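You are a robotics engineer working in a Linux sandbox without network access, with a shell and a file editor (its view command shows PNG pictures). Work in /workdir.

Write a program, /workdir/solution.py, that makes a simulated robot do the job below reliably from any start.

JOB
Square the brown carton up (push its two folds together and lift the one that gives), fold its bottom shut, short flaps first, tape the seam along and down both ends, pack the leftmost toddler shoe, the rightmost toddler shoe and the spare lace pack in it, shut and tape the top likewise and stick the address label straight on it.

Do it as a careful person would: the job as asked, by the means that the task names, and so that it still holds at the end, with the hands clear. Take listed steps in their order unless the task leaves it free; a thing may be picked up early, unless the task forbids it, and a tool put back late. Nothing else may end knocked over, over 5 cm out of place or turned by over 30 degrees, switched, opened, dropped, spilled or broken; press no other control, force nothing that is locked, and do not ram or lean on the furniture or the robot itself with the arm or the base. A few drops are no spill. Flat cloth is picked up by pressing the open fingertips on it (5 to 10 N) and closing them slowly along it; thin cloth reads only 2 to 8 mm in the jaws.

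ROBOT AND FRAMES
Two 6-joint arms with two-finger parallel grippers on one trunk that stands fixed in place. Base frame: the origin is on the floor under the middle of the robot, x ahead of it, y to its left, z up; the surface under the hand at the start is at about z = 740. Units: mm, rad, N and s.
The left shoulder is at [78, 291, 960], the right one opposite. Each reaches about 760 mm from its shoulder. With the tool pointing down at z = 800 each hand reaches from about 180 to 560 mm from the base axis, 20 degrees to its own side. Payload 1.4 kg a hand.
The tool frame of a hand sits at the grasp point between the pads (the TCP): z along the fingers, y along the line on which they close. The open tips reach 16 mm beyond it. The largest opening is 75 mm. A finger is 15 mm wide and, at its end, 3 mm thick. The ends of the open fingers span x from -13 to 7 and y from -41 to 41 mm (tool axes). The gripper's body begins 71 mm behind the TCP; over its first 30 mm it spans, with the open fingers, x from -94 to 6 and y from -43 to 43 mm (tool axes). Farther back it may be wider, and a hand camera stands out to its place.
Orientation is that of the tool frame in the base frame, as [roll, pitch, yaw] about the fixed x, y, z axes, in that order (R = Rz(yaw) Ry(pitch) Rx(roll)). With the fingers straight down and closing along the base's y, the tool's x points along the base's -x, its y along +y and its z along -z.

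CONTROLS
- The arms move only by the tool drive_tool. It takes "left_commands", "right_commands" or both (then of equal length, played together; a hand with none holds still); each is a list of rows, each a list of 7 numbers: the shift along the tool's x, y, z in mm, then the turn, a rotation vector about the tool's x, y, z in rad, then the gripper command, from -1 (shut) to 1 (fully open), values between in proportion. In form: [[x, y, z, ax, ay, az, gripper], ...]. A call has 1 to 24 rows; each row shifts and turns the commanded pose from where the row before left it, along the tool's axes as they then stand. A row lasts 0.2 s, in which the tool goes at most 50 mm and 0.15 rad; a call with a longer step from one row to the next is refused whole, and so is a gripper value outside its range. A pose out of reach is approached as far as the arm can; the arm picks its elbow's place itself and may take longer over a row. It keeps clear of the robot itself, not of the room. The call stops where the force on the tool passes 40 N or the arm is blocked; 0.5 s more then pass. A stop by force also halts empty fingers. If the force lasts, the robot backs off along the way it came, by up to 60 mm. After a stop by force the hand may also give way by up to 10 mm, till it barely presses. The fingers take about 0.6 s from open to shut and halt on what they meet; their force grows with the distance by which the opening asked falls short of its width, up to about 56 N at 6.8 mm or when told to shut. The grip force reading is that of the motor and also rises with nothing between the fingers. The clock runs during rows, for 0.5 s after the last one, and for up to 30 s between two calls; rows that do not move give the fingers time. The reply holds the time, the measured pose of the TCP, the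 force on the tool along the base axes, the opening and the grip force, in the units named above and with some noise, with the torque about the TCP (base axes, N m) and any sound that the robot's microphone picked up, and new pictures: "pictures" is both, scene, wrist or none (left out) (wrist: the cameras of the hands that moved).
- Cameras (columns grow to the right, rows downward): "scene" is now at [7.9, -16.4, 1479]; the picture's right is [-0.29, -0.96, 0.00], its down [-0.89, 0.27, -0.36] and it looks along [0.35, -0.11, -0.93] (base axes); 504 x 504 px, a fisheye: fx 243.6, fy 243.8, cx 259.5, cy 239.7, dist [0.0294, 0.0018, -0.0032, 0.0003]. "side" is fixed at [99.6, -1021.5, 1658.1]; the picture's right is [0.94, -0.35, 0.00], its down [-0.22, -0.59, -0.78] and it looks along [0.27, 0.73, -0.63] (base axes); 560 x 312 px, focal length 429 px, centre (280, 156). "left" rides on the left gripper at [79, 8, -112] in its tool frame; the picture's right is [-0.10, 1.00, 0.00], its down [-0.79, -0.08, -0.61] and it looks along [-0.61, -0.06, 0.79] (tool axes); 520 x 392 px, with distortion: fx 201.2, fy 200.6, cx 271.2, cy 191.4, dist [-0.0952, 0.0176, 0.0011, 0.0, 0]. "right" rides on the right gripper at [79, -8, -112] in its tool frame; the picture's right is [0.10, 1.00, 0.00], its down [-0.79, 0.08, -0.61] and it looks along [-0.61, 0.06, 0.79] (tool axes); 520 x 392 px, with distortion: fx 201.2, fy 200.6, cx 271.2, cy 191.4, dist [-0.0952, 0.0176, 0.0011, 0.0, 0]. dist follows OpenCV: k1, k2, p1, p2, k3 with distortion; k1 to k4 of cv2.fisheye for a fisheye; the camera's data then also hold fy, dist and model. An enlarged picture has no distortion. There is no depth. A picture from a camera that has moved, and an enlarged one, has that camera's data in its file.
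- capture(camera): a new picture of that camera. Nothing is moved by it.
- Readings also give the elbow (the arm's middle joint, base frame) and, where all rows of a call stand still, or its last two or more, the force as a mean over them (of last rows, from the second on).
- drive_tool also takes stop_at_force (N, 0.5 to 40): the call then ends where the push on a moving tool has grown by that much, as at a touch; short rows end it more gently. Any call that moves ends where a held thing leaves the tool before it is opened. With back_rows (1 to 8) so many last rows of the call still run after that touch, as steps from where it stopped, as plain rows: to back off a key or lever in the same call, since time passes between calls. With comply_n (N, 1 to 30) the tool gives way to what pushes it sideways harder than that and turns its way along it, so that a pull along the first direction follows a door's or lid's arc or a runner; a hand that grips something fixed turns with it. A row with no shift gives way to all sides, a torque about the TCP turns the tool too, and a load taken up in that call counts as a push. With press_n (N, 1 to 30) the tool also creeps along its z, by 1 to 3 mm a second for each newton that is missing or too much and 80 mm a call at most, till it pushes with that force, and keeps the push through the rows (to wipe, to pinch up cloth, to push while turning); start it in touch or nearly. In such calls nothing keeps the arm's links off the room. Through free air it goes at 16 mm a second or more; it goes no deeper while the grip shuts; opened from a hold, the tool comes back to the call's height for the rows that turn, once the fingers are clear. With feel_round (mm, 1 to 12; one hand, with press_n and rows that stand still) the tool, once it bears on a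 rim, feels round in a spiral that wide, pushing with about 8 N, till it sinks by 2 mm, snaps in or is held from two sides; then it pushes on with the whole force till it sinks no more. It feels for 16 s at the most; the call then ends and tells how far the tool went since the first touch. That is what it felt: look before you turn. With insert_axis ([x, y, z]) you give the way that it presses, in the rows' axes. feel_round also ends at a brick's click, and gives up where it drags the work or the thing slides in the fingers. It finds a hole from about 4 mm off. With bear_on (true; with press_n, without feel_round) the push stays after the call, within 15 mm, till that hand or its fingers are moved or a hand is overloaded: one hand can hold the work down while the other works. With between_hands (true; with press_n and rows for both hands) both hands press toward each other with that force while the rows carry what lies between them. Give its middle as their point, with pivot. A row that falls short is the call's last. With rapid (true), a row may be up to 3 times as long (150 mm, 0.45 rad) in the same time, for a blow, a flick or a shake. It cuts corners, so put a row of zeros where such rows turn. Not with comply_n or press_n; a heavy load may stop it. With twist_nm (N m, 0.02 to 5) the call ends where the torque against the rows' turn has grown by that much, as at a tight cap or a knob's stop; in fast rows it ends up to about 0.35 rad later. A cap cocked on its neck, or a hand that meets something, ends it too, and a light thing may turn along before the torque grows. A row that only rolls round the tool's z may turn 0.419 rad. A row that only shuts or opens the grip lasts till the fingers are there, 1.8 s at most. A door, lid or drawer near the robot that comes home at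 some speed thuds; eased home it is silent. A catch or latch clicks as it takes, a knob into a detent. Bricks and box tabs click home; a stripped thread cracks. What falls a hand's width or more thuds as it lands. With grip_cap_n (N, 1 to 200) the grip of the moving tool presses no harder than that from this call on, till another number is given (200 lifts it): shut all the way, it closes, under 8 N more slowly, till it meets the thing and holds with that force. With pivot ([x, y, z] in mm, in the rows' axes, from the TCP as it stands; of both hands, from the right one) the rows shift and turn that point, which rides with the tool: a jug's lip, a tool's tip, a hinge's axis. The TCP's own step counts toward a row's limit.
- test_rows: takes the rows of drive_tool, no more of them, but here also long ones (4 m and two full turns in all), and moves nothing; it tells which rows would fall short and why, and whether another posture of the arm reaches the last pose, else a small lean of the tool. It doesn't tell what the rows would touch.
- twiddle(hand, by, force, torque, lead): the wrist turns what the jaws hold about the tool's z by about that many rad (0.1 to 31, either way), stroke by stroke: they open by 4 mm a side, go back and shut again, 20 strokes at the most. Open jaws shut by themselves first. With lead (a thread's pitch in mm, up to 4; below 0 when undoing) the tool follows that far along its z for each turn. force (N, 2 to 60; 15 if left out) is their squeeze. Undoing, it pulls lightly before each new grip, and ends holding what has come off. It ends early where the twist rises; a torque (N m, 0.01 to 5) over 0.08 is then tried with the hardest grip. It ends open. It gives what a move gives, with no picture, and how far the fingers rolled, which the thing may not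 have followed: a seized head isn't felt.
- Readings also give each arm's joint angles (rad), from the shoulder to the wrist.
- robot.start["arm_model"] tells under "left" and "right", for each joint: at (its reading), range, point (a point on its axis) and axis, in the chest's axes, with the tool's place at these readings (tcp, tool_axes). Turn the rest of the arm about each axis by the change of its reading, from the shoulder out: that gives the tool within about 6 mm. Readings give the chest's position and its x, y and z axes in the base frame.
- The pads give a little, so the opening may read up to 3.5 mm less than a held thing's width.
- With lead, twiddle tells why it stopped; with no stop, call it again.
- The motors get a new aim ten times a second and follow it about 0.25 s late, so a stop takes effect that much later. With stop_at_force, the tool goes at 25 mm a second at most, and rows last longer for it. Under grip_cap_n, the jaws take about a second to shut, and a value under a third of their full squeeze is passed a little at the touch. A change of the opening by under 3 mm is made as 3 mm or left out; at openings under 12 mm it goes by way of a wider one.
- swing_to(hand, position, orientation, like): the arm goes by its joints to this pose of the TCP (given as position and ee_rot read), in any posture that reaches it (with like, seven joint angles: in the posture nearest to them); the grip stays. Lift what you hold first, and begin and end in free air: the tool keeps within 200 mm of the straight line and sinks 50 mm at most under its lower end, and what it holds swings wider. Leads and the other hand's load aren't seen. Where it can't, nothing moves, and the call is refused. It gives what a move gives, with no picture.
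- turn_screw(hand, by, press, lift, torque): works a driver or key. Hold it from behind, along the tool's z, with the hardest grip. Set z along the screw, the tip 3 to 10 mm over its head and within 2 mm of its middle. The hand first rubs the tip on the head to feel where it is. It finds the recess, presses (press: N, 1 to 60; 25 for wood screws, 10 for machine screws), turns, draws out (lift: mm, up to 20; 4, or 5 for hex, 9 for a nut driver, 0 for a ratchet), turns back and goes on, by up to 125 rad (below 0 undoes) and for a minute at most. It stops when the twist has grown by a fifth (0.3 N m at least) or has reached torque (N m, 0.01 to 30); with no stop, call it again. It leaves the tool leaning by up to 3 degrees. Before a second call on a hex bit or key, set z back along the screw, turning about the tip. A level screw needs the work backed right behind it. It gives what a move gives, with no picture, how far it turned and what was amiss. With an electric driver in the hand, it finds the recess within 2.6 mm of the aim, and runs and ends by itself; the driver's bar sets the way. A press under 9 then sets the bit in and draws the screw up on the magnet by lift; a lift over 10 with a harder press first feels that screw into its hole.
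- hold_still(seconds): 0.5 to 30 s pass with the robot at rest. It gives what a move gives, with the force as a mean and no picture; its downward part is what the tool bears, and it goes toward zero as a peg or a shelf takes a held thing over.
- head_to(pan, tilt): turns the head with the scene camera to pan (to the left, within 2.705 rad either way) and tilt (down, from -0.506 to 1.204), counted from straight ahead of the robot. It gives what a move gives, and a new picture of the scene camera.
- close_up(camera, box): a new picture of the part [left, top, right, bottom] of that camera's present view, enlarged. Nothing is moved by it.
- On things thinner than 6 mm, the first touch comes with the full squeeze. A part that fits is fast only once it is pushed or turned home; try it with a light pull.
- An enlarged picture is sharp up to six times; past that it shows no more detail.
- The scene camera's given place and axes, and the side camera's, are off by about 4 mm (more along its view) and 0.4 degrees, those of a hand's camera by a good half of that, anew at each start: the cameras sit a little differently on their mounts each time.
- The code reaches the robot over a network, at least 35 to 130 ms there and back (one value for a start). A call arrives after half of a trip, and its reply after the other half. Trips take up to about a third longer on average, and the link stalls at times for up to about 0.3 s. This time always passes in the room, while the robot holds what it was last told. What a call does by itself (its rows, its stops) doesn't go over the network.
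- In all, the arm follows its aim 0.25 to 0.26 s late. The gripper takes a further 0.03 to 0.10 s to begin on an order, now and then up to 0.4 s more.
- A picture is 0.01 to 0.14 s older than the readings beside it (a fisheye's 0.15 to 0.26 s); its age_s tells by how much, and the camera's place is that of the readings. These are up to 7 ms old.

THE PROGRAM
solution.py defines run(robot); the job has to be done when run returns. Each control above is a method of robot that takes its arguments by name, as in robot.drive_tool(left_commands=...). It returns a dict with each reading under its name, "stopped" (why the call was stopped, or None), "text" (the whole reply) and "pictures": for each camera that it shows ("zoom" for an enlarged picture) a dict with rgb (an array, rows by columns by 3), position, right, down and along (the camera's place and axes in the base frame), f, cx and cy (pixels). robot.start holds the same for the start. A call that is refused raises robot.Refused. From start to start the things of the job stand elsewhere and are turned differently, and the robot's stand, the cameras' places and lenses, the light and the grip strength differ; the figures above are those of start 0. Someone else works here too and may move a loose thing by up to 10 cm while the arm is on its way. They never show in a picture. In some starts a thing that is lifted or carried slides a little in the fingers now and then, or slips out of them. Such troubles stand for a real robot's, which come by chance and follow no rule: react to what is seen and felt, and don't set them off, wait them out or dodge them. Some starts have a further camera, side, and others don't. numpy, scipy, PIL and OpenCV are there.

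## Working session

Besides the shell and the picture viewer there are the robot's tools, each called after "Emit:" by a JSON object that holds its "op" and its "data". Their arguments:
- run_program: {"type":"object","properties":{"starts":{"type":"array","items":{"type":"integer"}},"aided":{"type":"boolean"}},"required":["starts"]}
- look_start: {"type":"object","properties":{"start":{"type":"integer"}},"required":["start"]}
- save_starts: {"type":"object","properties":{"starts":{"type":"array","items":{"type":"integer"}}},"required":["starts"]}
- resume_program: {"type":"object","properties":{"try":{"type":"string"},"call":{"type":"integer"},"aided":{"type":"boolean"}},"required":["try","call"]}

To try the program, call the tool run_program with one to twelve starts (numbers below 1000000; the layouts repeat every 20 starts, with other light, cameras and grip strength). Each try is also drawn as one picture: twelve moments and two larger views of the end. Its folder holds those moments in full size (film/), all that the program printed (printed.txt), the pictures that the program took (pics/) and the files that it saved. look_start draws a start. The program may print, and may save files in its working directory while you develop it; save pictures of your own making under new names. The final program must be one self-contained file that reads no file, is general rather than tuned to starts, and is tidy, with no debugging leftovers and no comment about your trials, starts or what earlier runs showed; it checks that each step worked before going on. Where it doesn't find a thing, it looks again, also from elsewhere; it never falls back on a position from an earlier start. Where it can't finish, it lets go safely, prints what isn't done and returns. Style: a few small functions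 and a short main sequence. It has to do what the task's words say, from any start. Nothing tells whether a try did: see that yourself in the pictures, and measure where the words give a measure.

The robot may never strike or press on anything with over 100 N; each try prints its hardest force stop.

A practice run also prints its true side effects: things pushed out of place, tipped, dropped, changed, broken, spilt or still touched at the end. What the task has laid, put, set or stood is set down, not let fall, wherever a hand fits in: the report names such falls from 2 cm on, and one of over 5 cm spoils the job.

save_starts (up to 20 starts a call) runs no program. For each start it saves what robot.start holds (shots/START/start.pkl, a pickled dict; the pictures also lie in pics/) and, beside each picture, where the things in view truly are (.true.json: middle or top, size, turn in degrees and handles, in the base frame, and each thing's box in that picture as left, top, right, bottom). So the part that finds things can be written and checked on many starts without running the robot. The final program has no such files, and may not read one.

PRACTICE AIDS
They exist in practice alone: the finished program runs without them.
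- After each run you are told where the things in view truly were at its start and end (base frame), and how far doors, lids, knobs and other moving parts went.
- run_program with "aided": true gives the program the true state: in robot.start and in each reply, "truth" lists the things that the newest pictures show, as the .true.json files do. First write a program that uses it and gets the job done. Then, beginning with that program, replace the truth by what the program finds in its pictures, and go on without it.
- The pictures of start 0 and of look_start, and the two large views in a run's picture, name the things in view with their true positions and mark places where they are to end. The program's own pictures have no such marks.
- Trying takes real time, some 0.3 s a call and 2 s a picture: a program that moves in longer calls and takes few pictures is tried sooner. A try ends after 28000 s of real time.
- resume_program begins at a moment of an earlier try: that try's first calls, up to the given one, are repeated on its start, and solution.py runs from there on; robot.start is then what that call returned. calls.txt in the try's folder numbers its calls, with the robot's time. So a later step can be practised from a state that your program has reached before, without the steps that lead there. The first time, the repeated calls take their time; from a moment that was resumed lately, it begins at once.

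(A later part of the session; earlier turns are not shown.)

```bash
cd /workdir; cat sol/c_flat.py; cat sol/d_box.py
```

```text
# ---------------------------------------------------------------- the flat carton

UPRIGHT = tool(-Z, -Y)
FLAT_AREA = patch(-FOLD, FOLD, -136, 136)
FOLD_HANDS = patch(-FOLD - 92, -FOLD, 0, 80), patch(FOLD, FOLD + 34, -15, 40)      # the room that they need
VIEWS = {       # places of a hand's camera, and the side of the hand that it is on
    "left": [(240, 50, 1000, -120), (330, 150, 1000, 150), (420, 150, 1000, 90), (420, -50, 1000, 30),
             (240, -150, 1060, 0), (330, 150, 1000, 30), (240, -50, 1000, 120)],
    "right": [(500, -250, 1000, 60), (240, -350, 1060, 30), (240, -350, 1000, 120), (240, -50, 1000, 150),
              (240, -50, 1060, -30), (240, -350, 1060, -60), (420, -350, 1000, -90)]}


def at_rest(hand, swing=0):
    out = heading(swing)
    return Goal(SHOULDER[hand] + (175 + abs(swing)) * out + 70 * Z, tool(slant(out, 10), -out))


REST = {"left": at_rest("left"), "right": at_rest("right", -65)}


def rest_hands(arms):
    """Both hands up, and out of the head's view."""
    rest = {hand: goal for hand, goal in REST.items() if np.linalg.norm(arms[hand].place() - goal.point) > 30}
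    low = {hand: Z * (930 - arms[hand].place()[2]) for hand in rest if arms[hand].place()[2] < 920}
    if low:
        arms.shift(30, **low)
    if rest:
        arms.travel(rest)
    arms.regain()


def look_for(arms, eyes, kind, count=1):
    """Things of a kind: seen by the head, or else by a hand's camera from several sides."""
    hand = "right" if kind is GUN else "left"
    middle, within = (vec(280, -480, TABLE), 380) if kind is GUN else (vec(450, -20, TABLE), 500)
    found = eyes.find(kind, middle, within, count)
    for swing in (-65, -30, 0, -90) if kind is GUN else (-30, 30, 0):
        if len(found) == count:
            break
        arms.travel({hand: at_rest(hand, swing)})
        found = eyes.find(kind, middle, within, count)
        if len(found) < count:
            found = locate(eyes.peek(hand, arms[hand].tcp * [1, 1, 0] + vec(*100 * heading(swing)[:2], TABLE)), kind, middle, within, count)
    if len(found) < count:
        raise Trouble(f"the {kind.name} can't be found")
    eyes.places[kind.name] = sorted(found, key=lambda thing: -thing.origin[1])
    return eyes.places[kind.name][0]


def look_round(arms, eyes):
    rest_hands(arms)
    for kind, count in ((SHOE, 2), (PACK, 1), (LABEL, 1), (GUN, 1)):
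        look_for(arms, eyes, kind, count)
    eyes.survey()


def calibrate(arms, eyes, hand):
    """Learn where a hand truly is by its readings, from its views of the flat carton."""
    rest_hands(arms)
    arm, flat, views = arms[hand], look_for(arms, eyes, FLAT), []
    for *eye, side in VIEWS[hand]:
        turn = tool(vec(360, -170, TABLE) - eye, heading(side)) @ spin(Y, 22)
        arms.move({hand: Goal(vec(*eye), turn, 75, NIL, HAND_CORNERS[0])}, speed=45, wait=2)
        views.append((eyes.peek(hand, flat.origin, 350), arm.angles))
    arms.move({hand: REST[hand]}, speed=45)
    flaws, error, fitting = arm_flaws(hand, flat, views)
    print("  ", hand, *flaws.round(1), "%.2f" % fitting)
    if fitting < 0.5 or flat.apart(look_for(arms, eyes, FLAT)) > 8:
        raise Trouble(f"the views of the {hand} hand don't agree")
    arm.flaws, eyes.errors[hand] = flaws, error


def squaring_spot(eyes, flat):
    """Where the flat carton, square to the robot, and the hands at its folds have room."""
    def cost(spot):
        rooms = (*[eyes.room(spot.at(area)) for area in (FLAT_AREA, *FOLD_HANDS)], spot.origin[0] - 302,
                 min(eyes.room(flat.toward(spot, part).at(FLAT_AREA)) for part in np.linspace(0.15, 1, 7)))
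        return flat.apart(spot) + sum(max(0, 20 - room)**2 for room in rooms) / 2
    return min((Frame(x, y, TABLE, -90) for x, y in grid(range(316, 401, 8), range(-330, -60, 8))), key=cost)


def slide_flat(arms, flat, end):
    """Press a fingertip of each hand on the flat carton, far apart, and take it along."""
    places = patch(-FOLD + 25, FOLD - 25, -110, 110, 10)
    places = places[np.minimum(flat.at(places), end.at(places))[:, 0] > 280]
    across = flat.toward(end, 0.5).at(places)[:, 1]

    def tips(part, up, press=0, drag=0):
        step = {}
        for hand, k in SIDE.items():
            point = places[np.argmax(k * across)] + up * Z
            way = flat.toward(end, part + 0.1).at(point) - flat.toward(end, part - 0.1).at(point)
            push = drag * way / (np.linalg.norm(way) + 1) - Z * press
            step[hand] = Goal(flat.toward(end, part).at(point), tool(slant(X, 4), -X), 0, push)
        return step
    arms.travel(tips(0, 90))
    arms.settle(tips(0, 15))
    arms.move(tips(0, 0), tips(0, 0, 5), speed=6, wait=1)
    arms.move(*[tips(part, 0, 5, 3.5) for part in np.linspace(0.2, 1, 5)], speed=10, wait=2)
    arms.move(tips(1, 0), tips(1, 30), speed=10)


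def lay_out(arms, eyes):
    """Bring the flat carton to where there is room to square it up."""
    spot = None
    for _ in range(7):
        rest_hands(arms)
        flat = look_for(arms, eyes, FLAT)
        spot = spot or squaring_spot(eyes, flat)
        if flat.apart(spot) < 20 and flat.at(FLAT_AREA)[:, 0].min() > 170:
            return flat
        slide_flat(arms, flat, flat.toward(spot, 1 / np.ceil(flat.apart(spot) / 130)))
    raise Trouble("the flat carton doesn't come free")


def fold_stop(flat, point, lean, push=NIL):
    """The left fingertip as a stop at the left fold."""
    return flat.goal(point, tool(slant(X, lean), -Y), 0, push, 16 * Z)


def clamp_folds(arms, flat):
    """Set a fingertip on the table beside each fold, and push the carton against the left one."""
    def tips(up, press, gap=25, push=0):
        return {"left": fold_stop(flat, vec(-FOLD - 15, 0, up), 37, push * X - press * Z),
                "right": flat.goal(vec(FOLD - 2 + gap, 0, up + 16), UPRIGHT, 0, -push * X - press * Z * 0.7, NIL)}
    arms.travel(tips(100, 0))
    arms.settle(tips(15, 0))
    arms.move(tips(0, 0), tips(0, 3.5), speed=5, wait=1)
    arms.move(tips(0, 3.5, -29), tips(0, 3.5, -23, 9), speed=5, wait=2)
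    if abs(span(arms) - 2 * FOLD + 3) > 20:
        raise Trouble("the fingertips aren't at the folds")
    return flat.moved(-23, 0, 0)


def span(arms):
    return np.linalg.norm(arms.left.place(16 * Z) - arms.right.place(16 * Z))


def square_up(arms, eyes):
    """Push the folds together, lift the right one over its dead point and bend the creases well past square."""
    flat = clamp_folds(arms, lay_out(arms, eyes))
    stop, start, width = flat.local(arms.left.place(16 * Z)), flat.local(arms.right.tcp), span(arms)

    def corner(deg, slid):
        return start + vec(170 * (cos(deg) - 1) + slid - 5, 0, 170 * sin(deg) - 2)

    def hold(deg, slid, push):
        return fold_stop(flat, stop + (vec(slid, 0, 6) if slid else 0), np.clip(deg - 60, 37, 52), push * X - Z * (0 if slid else 2))

    def lift(deg, slid, push, jaw=0):
        below = 14 + 0.3 * np.clip(deg - 25, 0, 30)
        point = corner(deg, slid) + vec(1 + 0.28 * below + jaw / 2, 0, 16 - below)
        return {"left": hold(deg, slid, push),
                "right": flat.goal(point, UPRIGHT, jaw, -push * unit(corner(deg, 0) - stop - 13 * Z), NIL)}

    def fork(deg, push, slid=70, out=0, drag=0):
        turn = tool(slant(X, deg / 2 - 90), -Y)
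        depth = 25 * cos(deg / 2) / sin(deg / 2) - 16 - out
        return {"right": flat.goal(corner(deg, slid) + turn[:, 2] * depth, turn, 50, turn[:, 2] * push - X * drag, NIL)}
    for most in (16.5, 18.5, 20.5):
        arms.move(lift(8, 0, 12), lift(8, 0, most), speed=6, wait=7)
        arms.move(lift(15, 0, 12), lift(25, 0, 8), lift(40, 0, 5), speed=6)
        print("   span", most, span(arms) - width)
        if span(arms) < width - 10:
            break
    if not 10 < width - span(arms) < 42:
        raise Trouble("the carton doesn't open")
    arms.move(*[lift(deg, 0, push) for deg, push in ((60, 3), (80, 2))], speed=8)
    arms.move(lift(80, 1, 1), lift(80, 70, 1), lift(90, 70, 1, 25), lift(100, 70, 1, 50), speed=10, wait=1)
    leaning = tool(slant(X, -40), -Y)
    arms.move({"right": flat.goal(corner(100, 70) + vec(6, 0, 6), leaning, 50, NIL, vec(0, 25, 16))}, speed=8, wait=1)
    arms.move(*[{**fork(deg, 2), "left": hold(deg, 70, 2)} for deg in (100, 113)], speed=8, wait=1)
    arms.shift(12, left=flat.turn @ vec(-130, 0, 200))
    slid = 70 - np.clip(-258 - flat.origin[1], 0, 80)
    arms.move(fork(125, 3), fork(135, 3), fork(143, 3), speed=8, wait=10)
    arms.move(fork(136, 2, slid, drag=min(2, (70 - slid) / 10)), speed=8, wait=2)
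    arms.move(*[fork(deg, 0, slid, out) for deg, out in ((130, 0), (115, 0), (100, 5), (90, 15), (90, 60))], speed=8)
    rest_hands(arms)
    eyes.box = flat.moved(slid - 85, 0, ON_SIDE - TABLE)
    if abs(eyes.carton(OPEN).shear) > 20:
        raise Trouble("the carton doesn't stay square")


# ---------------------------------------------------------------- turning the carton
# A carton's frame is at the middle of its walls, with x along the seam toward the right hand.

OPEN, AJAR, SHUT = (0, 0, 0, 0), (90, 90, 45, 45), (90, 90, 90, 90)       # the upper flaps' angles
STATIONS = [(430, -180, -48), (445, -140, -45), (410, -210, -51), (455, -105, -41), (390, -235, -55),
            (375, -255, -58), (415, -150, -48)]       # where both arms reach all round the carton, best first


def station(eyes, z):
    """Where the carton has room to be folded and taped."""
    def room(spot):
        return min(eyes.room(spot.at(patch(-124, 124, -89, 89))) - 25, eyes.room(spot.at(patch(-200, 215, -40, 40))), 25)
    return max((Frame(x, y, z, deg) for x, y, deg in STATIONS), key=room)


def packing_spot(eyes):
    def room(spot):
        corners = spot.at(patch(-124, 124, -89, 89))
        return min(eyes.room(corners), corners[:, 0].min() - 140, 65)
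    return max((station(eyes, ON_BOTTOM).moved(-70, -aside, 0) for aside in (0, 15, 30, 45, 60)), key=room)


def turn_on_end(arms, eyes):
    """Lift the carton between two finger pads near its upper left edge, so that it swings a quarter turn."""
    box, spot = eyes.carton(SHUT), station(eyes, ON_END).moved(22, -5, 0)
    start, end = box.moved(-98, 0, 20), spot.moved(20, 0, 96)
    turns = {"left": spin(Y, -60) @ tool(slant(-Y, 54), -X), "right": tool(slant(Y, 52), -X)}

    def axle(part, height=None, push=6.0, gap=0):
        frame = start.toward(end, part)
        up = TABLE + height - frame.origin[2] if height else 0
        return {hand: frame.goal(vec(0, k * (88 + gap), up), turns[hand], 75, push * vec(0, -k, 0.08), vec(-3, 37.5 * k, 16))
                for hand, k in SIDE.items()}
    arms.travel(axle(0, 280, 0, 40))
    arms.settle(axle(0, None, 0, 20))
    arms.move(axle(0, None, 0), axle(0), speed=6, wait=2)
    spy("turn")
    arms.move(axle(0.2, 205), axle(0.3, 245), axle(0.5, 284), speed=8, wait=6)
    spy("turn")
    arms.move(axle(0.6, 258), axle(1), speed=6, wait=2)
    spy("turn")
    arms.move(axle(1, None, 0), axle(1, None, 0, 10), axle(1, 245, 0, 25), speed=8)
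    arms.move(axle(1, 290, 0, 40))
    rest_hands(arms)
    eyes.box = spot
    eyes.carton(OPEN)
    if eyes.tape_on(patch(-120, -60, -8, 8, 124)) > 0.5:
        eyes.box = station(eyes, ON_FLAPS)
        raise Trouble("the carton hasn't swung round")


def turn_on_bottom(arms, eyes):
    """Take the carton by its uppermost flap, turn its opening up and set it down where it is to be packed."""
    box, spot = eyes.carton(), packing_spot(eyes)

    def hold(frame, tipped, up, back=0, jaw=0):
        tip, turn = spin(Y, tipped - 90), tool(slant(Y, 48), -Y)
        height = TABLE + TOP * sin(tipped) + 124 * cos(tipped) + up
        return {"right": Frame(*frame.origin[:2], height, frame.deg).goal(
            tip @ (on_flap(X, 0, 64, off=1.75)[0] - turn[:, 2] * back), tip @ turn, jaw, NIL, NIL)}
    arms.travel(hold(box, 0, 45, 75, 66))
    arms.settle(hold(box, 0, 0, 65, 66))
    arms.move(hold(box, 0, 0, 0, 66), speed=8, trim=3)
    if not 1.2 < arms.grip("right", 0) < 9:
        raise Trouble("the right hand missed the flap")
    spy("turn")
    arms.right.load = NIL, 0.7
    arms.move(*[hold(box.toward(spot, tipped / 90), tipped, 14) for tipped in range(0, 91, 15)], speed=14)
    arms.right.load = NIL, 0
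    arms.move(hold(spot, 90, -4), speed=6, wait=1)
    spy("turn")
    arms.grip("right", 50)
    arms.move(hold(spot, 90, 70, jaw=50), speed=15)
    rest_hands(arms)
    eyes.box = spot
    eyes.carton()
    if eyes.tape_on(grid([-124], [-8, 8], range(-45, -15, 5))) < 0.2:
        eyes.box = box
        raise Trouble("the carton hasn't turned")


def stand_up(arms, eyes):
    """Take the lying carton by its upper bottom flap, turn its bottom up and stand it on its station."""
    tube, spot = eyes.carton(), station(eyes, ON_FLAPS)

    def hold(frame, tipped, flare, up, back=0, jaw=0):
        tip, inward = spin(X, -tipped), vec(0, cos(flare), -sin(flare))
        fingers = inward * cos(54) + X * sin(54)
        height = TABLE + 136 * sin(tipped) + 88 * cos(tipped) + up
        return {"left": Frame(*frame.origin[:2], height, frame.deg).goal(
            tip @ (vec(-48, -113, 86) - fingers * back), tip @ tool(fingers, inward), jaw, NIL, NIL)}
    arms.travel(hold(tube, 0, 35, 55, 70, 62))
    arms.settle(hold(tube, 0, 35, -18, 70, 62))
    arms.move(hold(tube, 0, 35, 2, -3, 62), speed=8, trim=3)
    arms.move(hold(tube, 0, 35, 14), speed=8, wait=3)
    if not 1.2 < arms.left.opening < 9:
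        raise Trouble("the left hand missed the flap")
    arms.left.load = NIL, 1.1
    clear = tube.moved(0, 25, 0)
    arms.move(*[hold(clear, tipped, 8, 22) for tipped in (18, 30)], speed=15)
    arms.move(*[hold(clear.toward(spot, part), tipped, 8, 22)
                for tipped, part in ((45, 0), (60, 0.1), (75, 0.3), (90, 0.6), (90, 1))], speed=15)
    arms.left.load = NIL, 0
    arms.move(hold(spot, 90, 6, -6), speed=6, wait=1)
    arms.grip("left", 62)
    arms.move(hold(spot, 90, 6, 100, jaw=62), speed=15)
    rest_hands(arms)
    eyes.box = spot
    eyes.carton()


# ---------------------------------------------------------------- flaps

TO_SQUARE, PAST_SQUARE = [-24, 0, 16, 35, 55, 75, 90], [108, 126, 144, 158]


def aslant(along, across, camera):
    """A tool that points down, by so many degrees along the seam and across it."""
    return tool(vec(sin(along) / cos(along), sin(across) / cos(across), -1), heading(camera))


# A folder tells for each angle of its flap: the hand, the flap's side, the tool's axes, its opening, the force
# and the place along the flap.

def left_folder(deg):
    return "left", -X, aslant(np.interp(deg, [0, 90, 130, 158], [42, 40, 28, 15]), 0, 180), 0, 2 + deg / 40, 0


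def right_folder(deg):
    knots = [5, -12, -20, -8], [28, 24, 22, 12], [-75, -62, -52, -55]
    return "right", X, aslant(*[np.interp(deg, [0, 90, 130, 158], k) for k in knots]), 0, 2 + deg / 40, 0


def keeper(deg):
    return "right", X, aslant(4, 0, -147), 0, 2 + deg / 40, -42


def back_folder(deg):
    return "left", Y, aslant(50, -45, -170), 0, 4 + deg / 30, 35


def front_folder(deg):
    return "right", -Y, aslant(0, 45, -90), 66, 4 + deg / 30, 10


def folding(arms, box, folders, deg, push=1, up=0):
    """A hand that folds nothing holds the carton where it is, against the other's push."""
    step = {}
    for hand, side, turn, jaw, force, along in (folder(deg) for folder in folders):
        point, normal = on_flap(side, deg, 66, along, 6.5)
        step[hand] = goal = box.goal(point + up * Z, turn, jaw, -normal * force * push * np.clip(deg / 12, 0, 1))
    for hand in SIDE.keys() - step.keys():
        down = arms[hand].goal.push * Z
        step[hand] = arms[hand].goal._replace(push=down - goal.push * [1, 1, 0] * (0.5 if down.any() else 1))
    return step


def fold(arms, box, folders, stops):
    arms.travel(folding(arms, box, folders, stops[0] - 4, 0, 60))
    arms.settle(folding(arms, box, folders, stops[0], 0), within=4)
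    for last, deg in zip(stops, stops[1:]):
        arms.move(*[folding(arms, box, folders, d) for d in ((last + deg) / 2, deg)], speed=10, trim=6, wait=8 * (deg > 155))
    spy("box")


def let_spring(arms, box, folders, deg):
    steps = [folding(arms, box, folders, d, 0) for d in range(deg - 20, 20, -20)]
    arms.move(*steps, folding(arms, box, folders, 30, 0, 55), speed=15)


def wall_stop(box, gap=0, up=0):
    """The left hand's open fingertips against the left wall."""
    return {"left": box.goal(vec(-127 - gap, 0, 25 + up), aslant(42, 0, 180), 66)}


def pinch(box, up=-6, jaw=None, push=NIL):
    """The right hand at the right flap."""
    turn = tool(slant(Y, 35), -Y)
    return {"right": box.goal(on_flap(X, 0, 72, off=1.75)[0] - turn[:, 2] * up, turn, jaw, push, NIL)}


def lead(arms, box, spot):
    """Take the open carton by its right flap and slide it to a spot."""
    arms.travel(pinch(box, 80, 60))
    arms.settle(pinch(box, 50))
    arms.move(pinch(box), speed=12, wait=1, trim=3)
    if not 1.2 < arms.grip("right", 0) < 9:
        raise Trouble("the right hand missed the flap")
    arms.move(*[pinch(box.toward(spot, part)) for part in np.linspace(0.2, 1, 5)], speed=10, wait=1)


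def let_go_of_flap(arms, box):
    arms.grip("right", 50)
    arms.move(pinch(box, 70), speed=15)


def wedge_square(arms, box, spot):
    """With the right flap held, draw the walls square and fold the left flap in, where it keeps them so."""
    def wedge(frame, deg, force, up=0):
        point, normal = on_flap(-X, deg, 70, -25, 3.5)
        return {"left": frame.goal(point + up * Z, tool(slant(X, 24), Y), 40, -normal * force, vec(-3, -20, 16)),
                **pinch(spot, push=normal * force * [1, 1, 0])}
    arms.travel(wedge(box, -15, 0, 70))
    arms.settle({"left": wedge(box, -15, 0, 35)["left"]})
    arms.move(wedge(box, -15, 0), wedge(box, 0, 0), wedge(box, 10, 2), wedge(spot, 14, 2), wedge(spot, 30, 3),
              wedge(spot, 52, 4), speed=8)
    arms.move(wedge(spot, 30, 0), wedge(spot, 10, 0), wedge(spot, 10, 0, 50), speed=15)


def fold_left_flap(arms, eyes):
    spot = station(eyes, eyes.box.origin[2])
    lead(arms, eyes.carton(), spot)
    eyes.box = spot
    if spot.origin[2] == ON_FLAPS:
        wedge_square(arms, eyes.carton(), spot)
    box = eyes.carton()
    fold(arms, box, [left_folder], TO_SQUARE + PAST_SQUARE)
    let_spring(arms, box, [left_folder], 158)
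    let_go_of_flap(arms, box)


def fold_right_flap(arms, eyes):
    box = eyes.carton((90, 0, 0, 0))
    arms.travel(wall_stop(box, 35, 135))
    arms.settle(wall_stop(box, 25))
    arms.move(wall_stop(box), speed=8)
    fold(arms, box, [right_folder], TO_SQUARE + [96])
    let_spring(arms, box, [right_folder], 96)
    arms.move(wall_stop(box, 30), wall_stop(box, 35, 135))
    if box.origin[2] == ON_FLAPS:
        fold(arms, box, [left_folder, right_folder], [35, 65, 90] + PAST_SQUARE)
        let_spring(arms, box, [left_folder, right_folder], 158)
    eyes.flaps = (90, 90, 0, 0)


def flap_end(box, side, deg, back=0, jaw=None, press=0):
    """The level left hand at the left end of a long flap."""
    point, hinge = (on_flap(side, deg, out, 0, 1.75)[0] for out in (67, 0))
    turn = tool(X + 0.18 * unit(hinge - point), hinge - point)
    return {"left": box.goal(point - 104 * X - back * turn[:, 2], turn, jaw, -press * Z, NIL)}


def steer(arms, eyes, side, deg):
    """Take a long flap by its end and slide the carton to its station. Tell where that is by the hand's readings."""
    held, spot = eyes.carton(), station(eyes, eyes.box.origin[2])
    arms.travel(flap_end(held.moved(0, 0, 45), side, deg, 70, 56))
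    arms.settle(flap_end(held, side, deg, 55))
    arms.move(flap_end(held, side, deg), speed=10, wait=1, trim=3)
    if not 1.2 < arms.grip("left", 0) < 9:
        raise Trouble("the left hand missed the flap")
    for _ in range(3):
        box, last = eyes.carton(), held
        if box.apart(spot) < 12:
            break
        held = Frame(*spot.at(box.local(held.origin)), held.deg + spot.deg - box.deg)
        arms.move(*[flap_end(last.toward(held, part), side, deg) for part in (0.3, 0.7, 1)], speed=10, wait=1)
    return held


def let_go_of_end(arms, held, side, deg):
    arms.grip("left", 36)
    arms.move(flap_end(held, side, deg, 55), flap_end(held.moved(0, 0, 45), side, deg, 70), speed=15)


def roll_flap(arms, eyes, side):
    """The empty carton would tip under a push, so the hand turns the flap while it bears down."""
    rest_hands(arms)
    held = steer(arms, eyes, side, 0)
    arms.move(*[flap_end(held, side, deg, press=6) for deg in (0, 15, 30, 45, 60, 75, 89)], speed=8, wait=12)
    spy("box")
    arms.move(flap_end(held, side, 65, press=4), flap_end(held, side, 46), speed=10)
    let_go_of_end(arms, held, side, 46)
    eyes.flaps = AJAR if side[1] < 0 else (90, 90, 45, 0)
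    spy("box")


def fold_long_flaps(arms, eyes):
    """Goods keep the right flap from being bent well past square, so it is held down meanwhile."""
    box = eyes.carton((90, 50, 0, 0))
    fold(arms, box, [keeper], TO_SQUARE[3:])
    arms.bear("right", -16 * Z)
    fold(arms, box, [back_folder], TO_SQUARE)
    arms.bear("left", -17 * Z)
    let_spring(arms, box, [keeper], 94)
    fold(arms, box, [front_folder], TO_SQUARE)
    arms.bear("right", -15 * Z)
    spy("box")
    let_spring(arms, box, [back_folder, front_folder], 90)


def straddle(box, up, press=0):
    """The left hand's open fingertips on both long flaps."""
    return {"left": box.goal(vec(-65, 0, TOP + up), tool(slant(X, 28 + up / 8), -X), 72, -press * Z, vec(4, 0, 16))}


def hold_shut(arms, box):
    arms.move(straddle(box, 95), speed=40)
    arms.settle(straddle(box, 70))
    for up, press in ((45, 2), (30, 8), (12, 14), (0, 18), (0, 20)):
        arms.move(straddle(box, up, press), speed=6, trim=5)


def spy(tag):
    pass


def log(*words):
    print(*words, file=open("log.txt", "a"))
```

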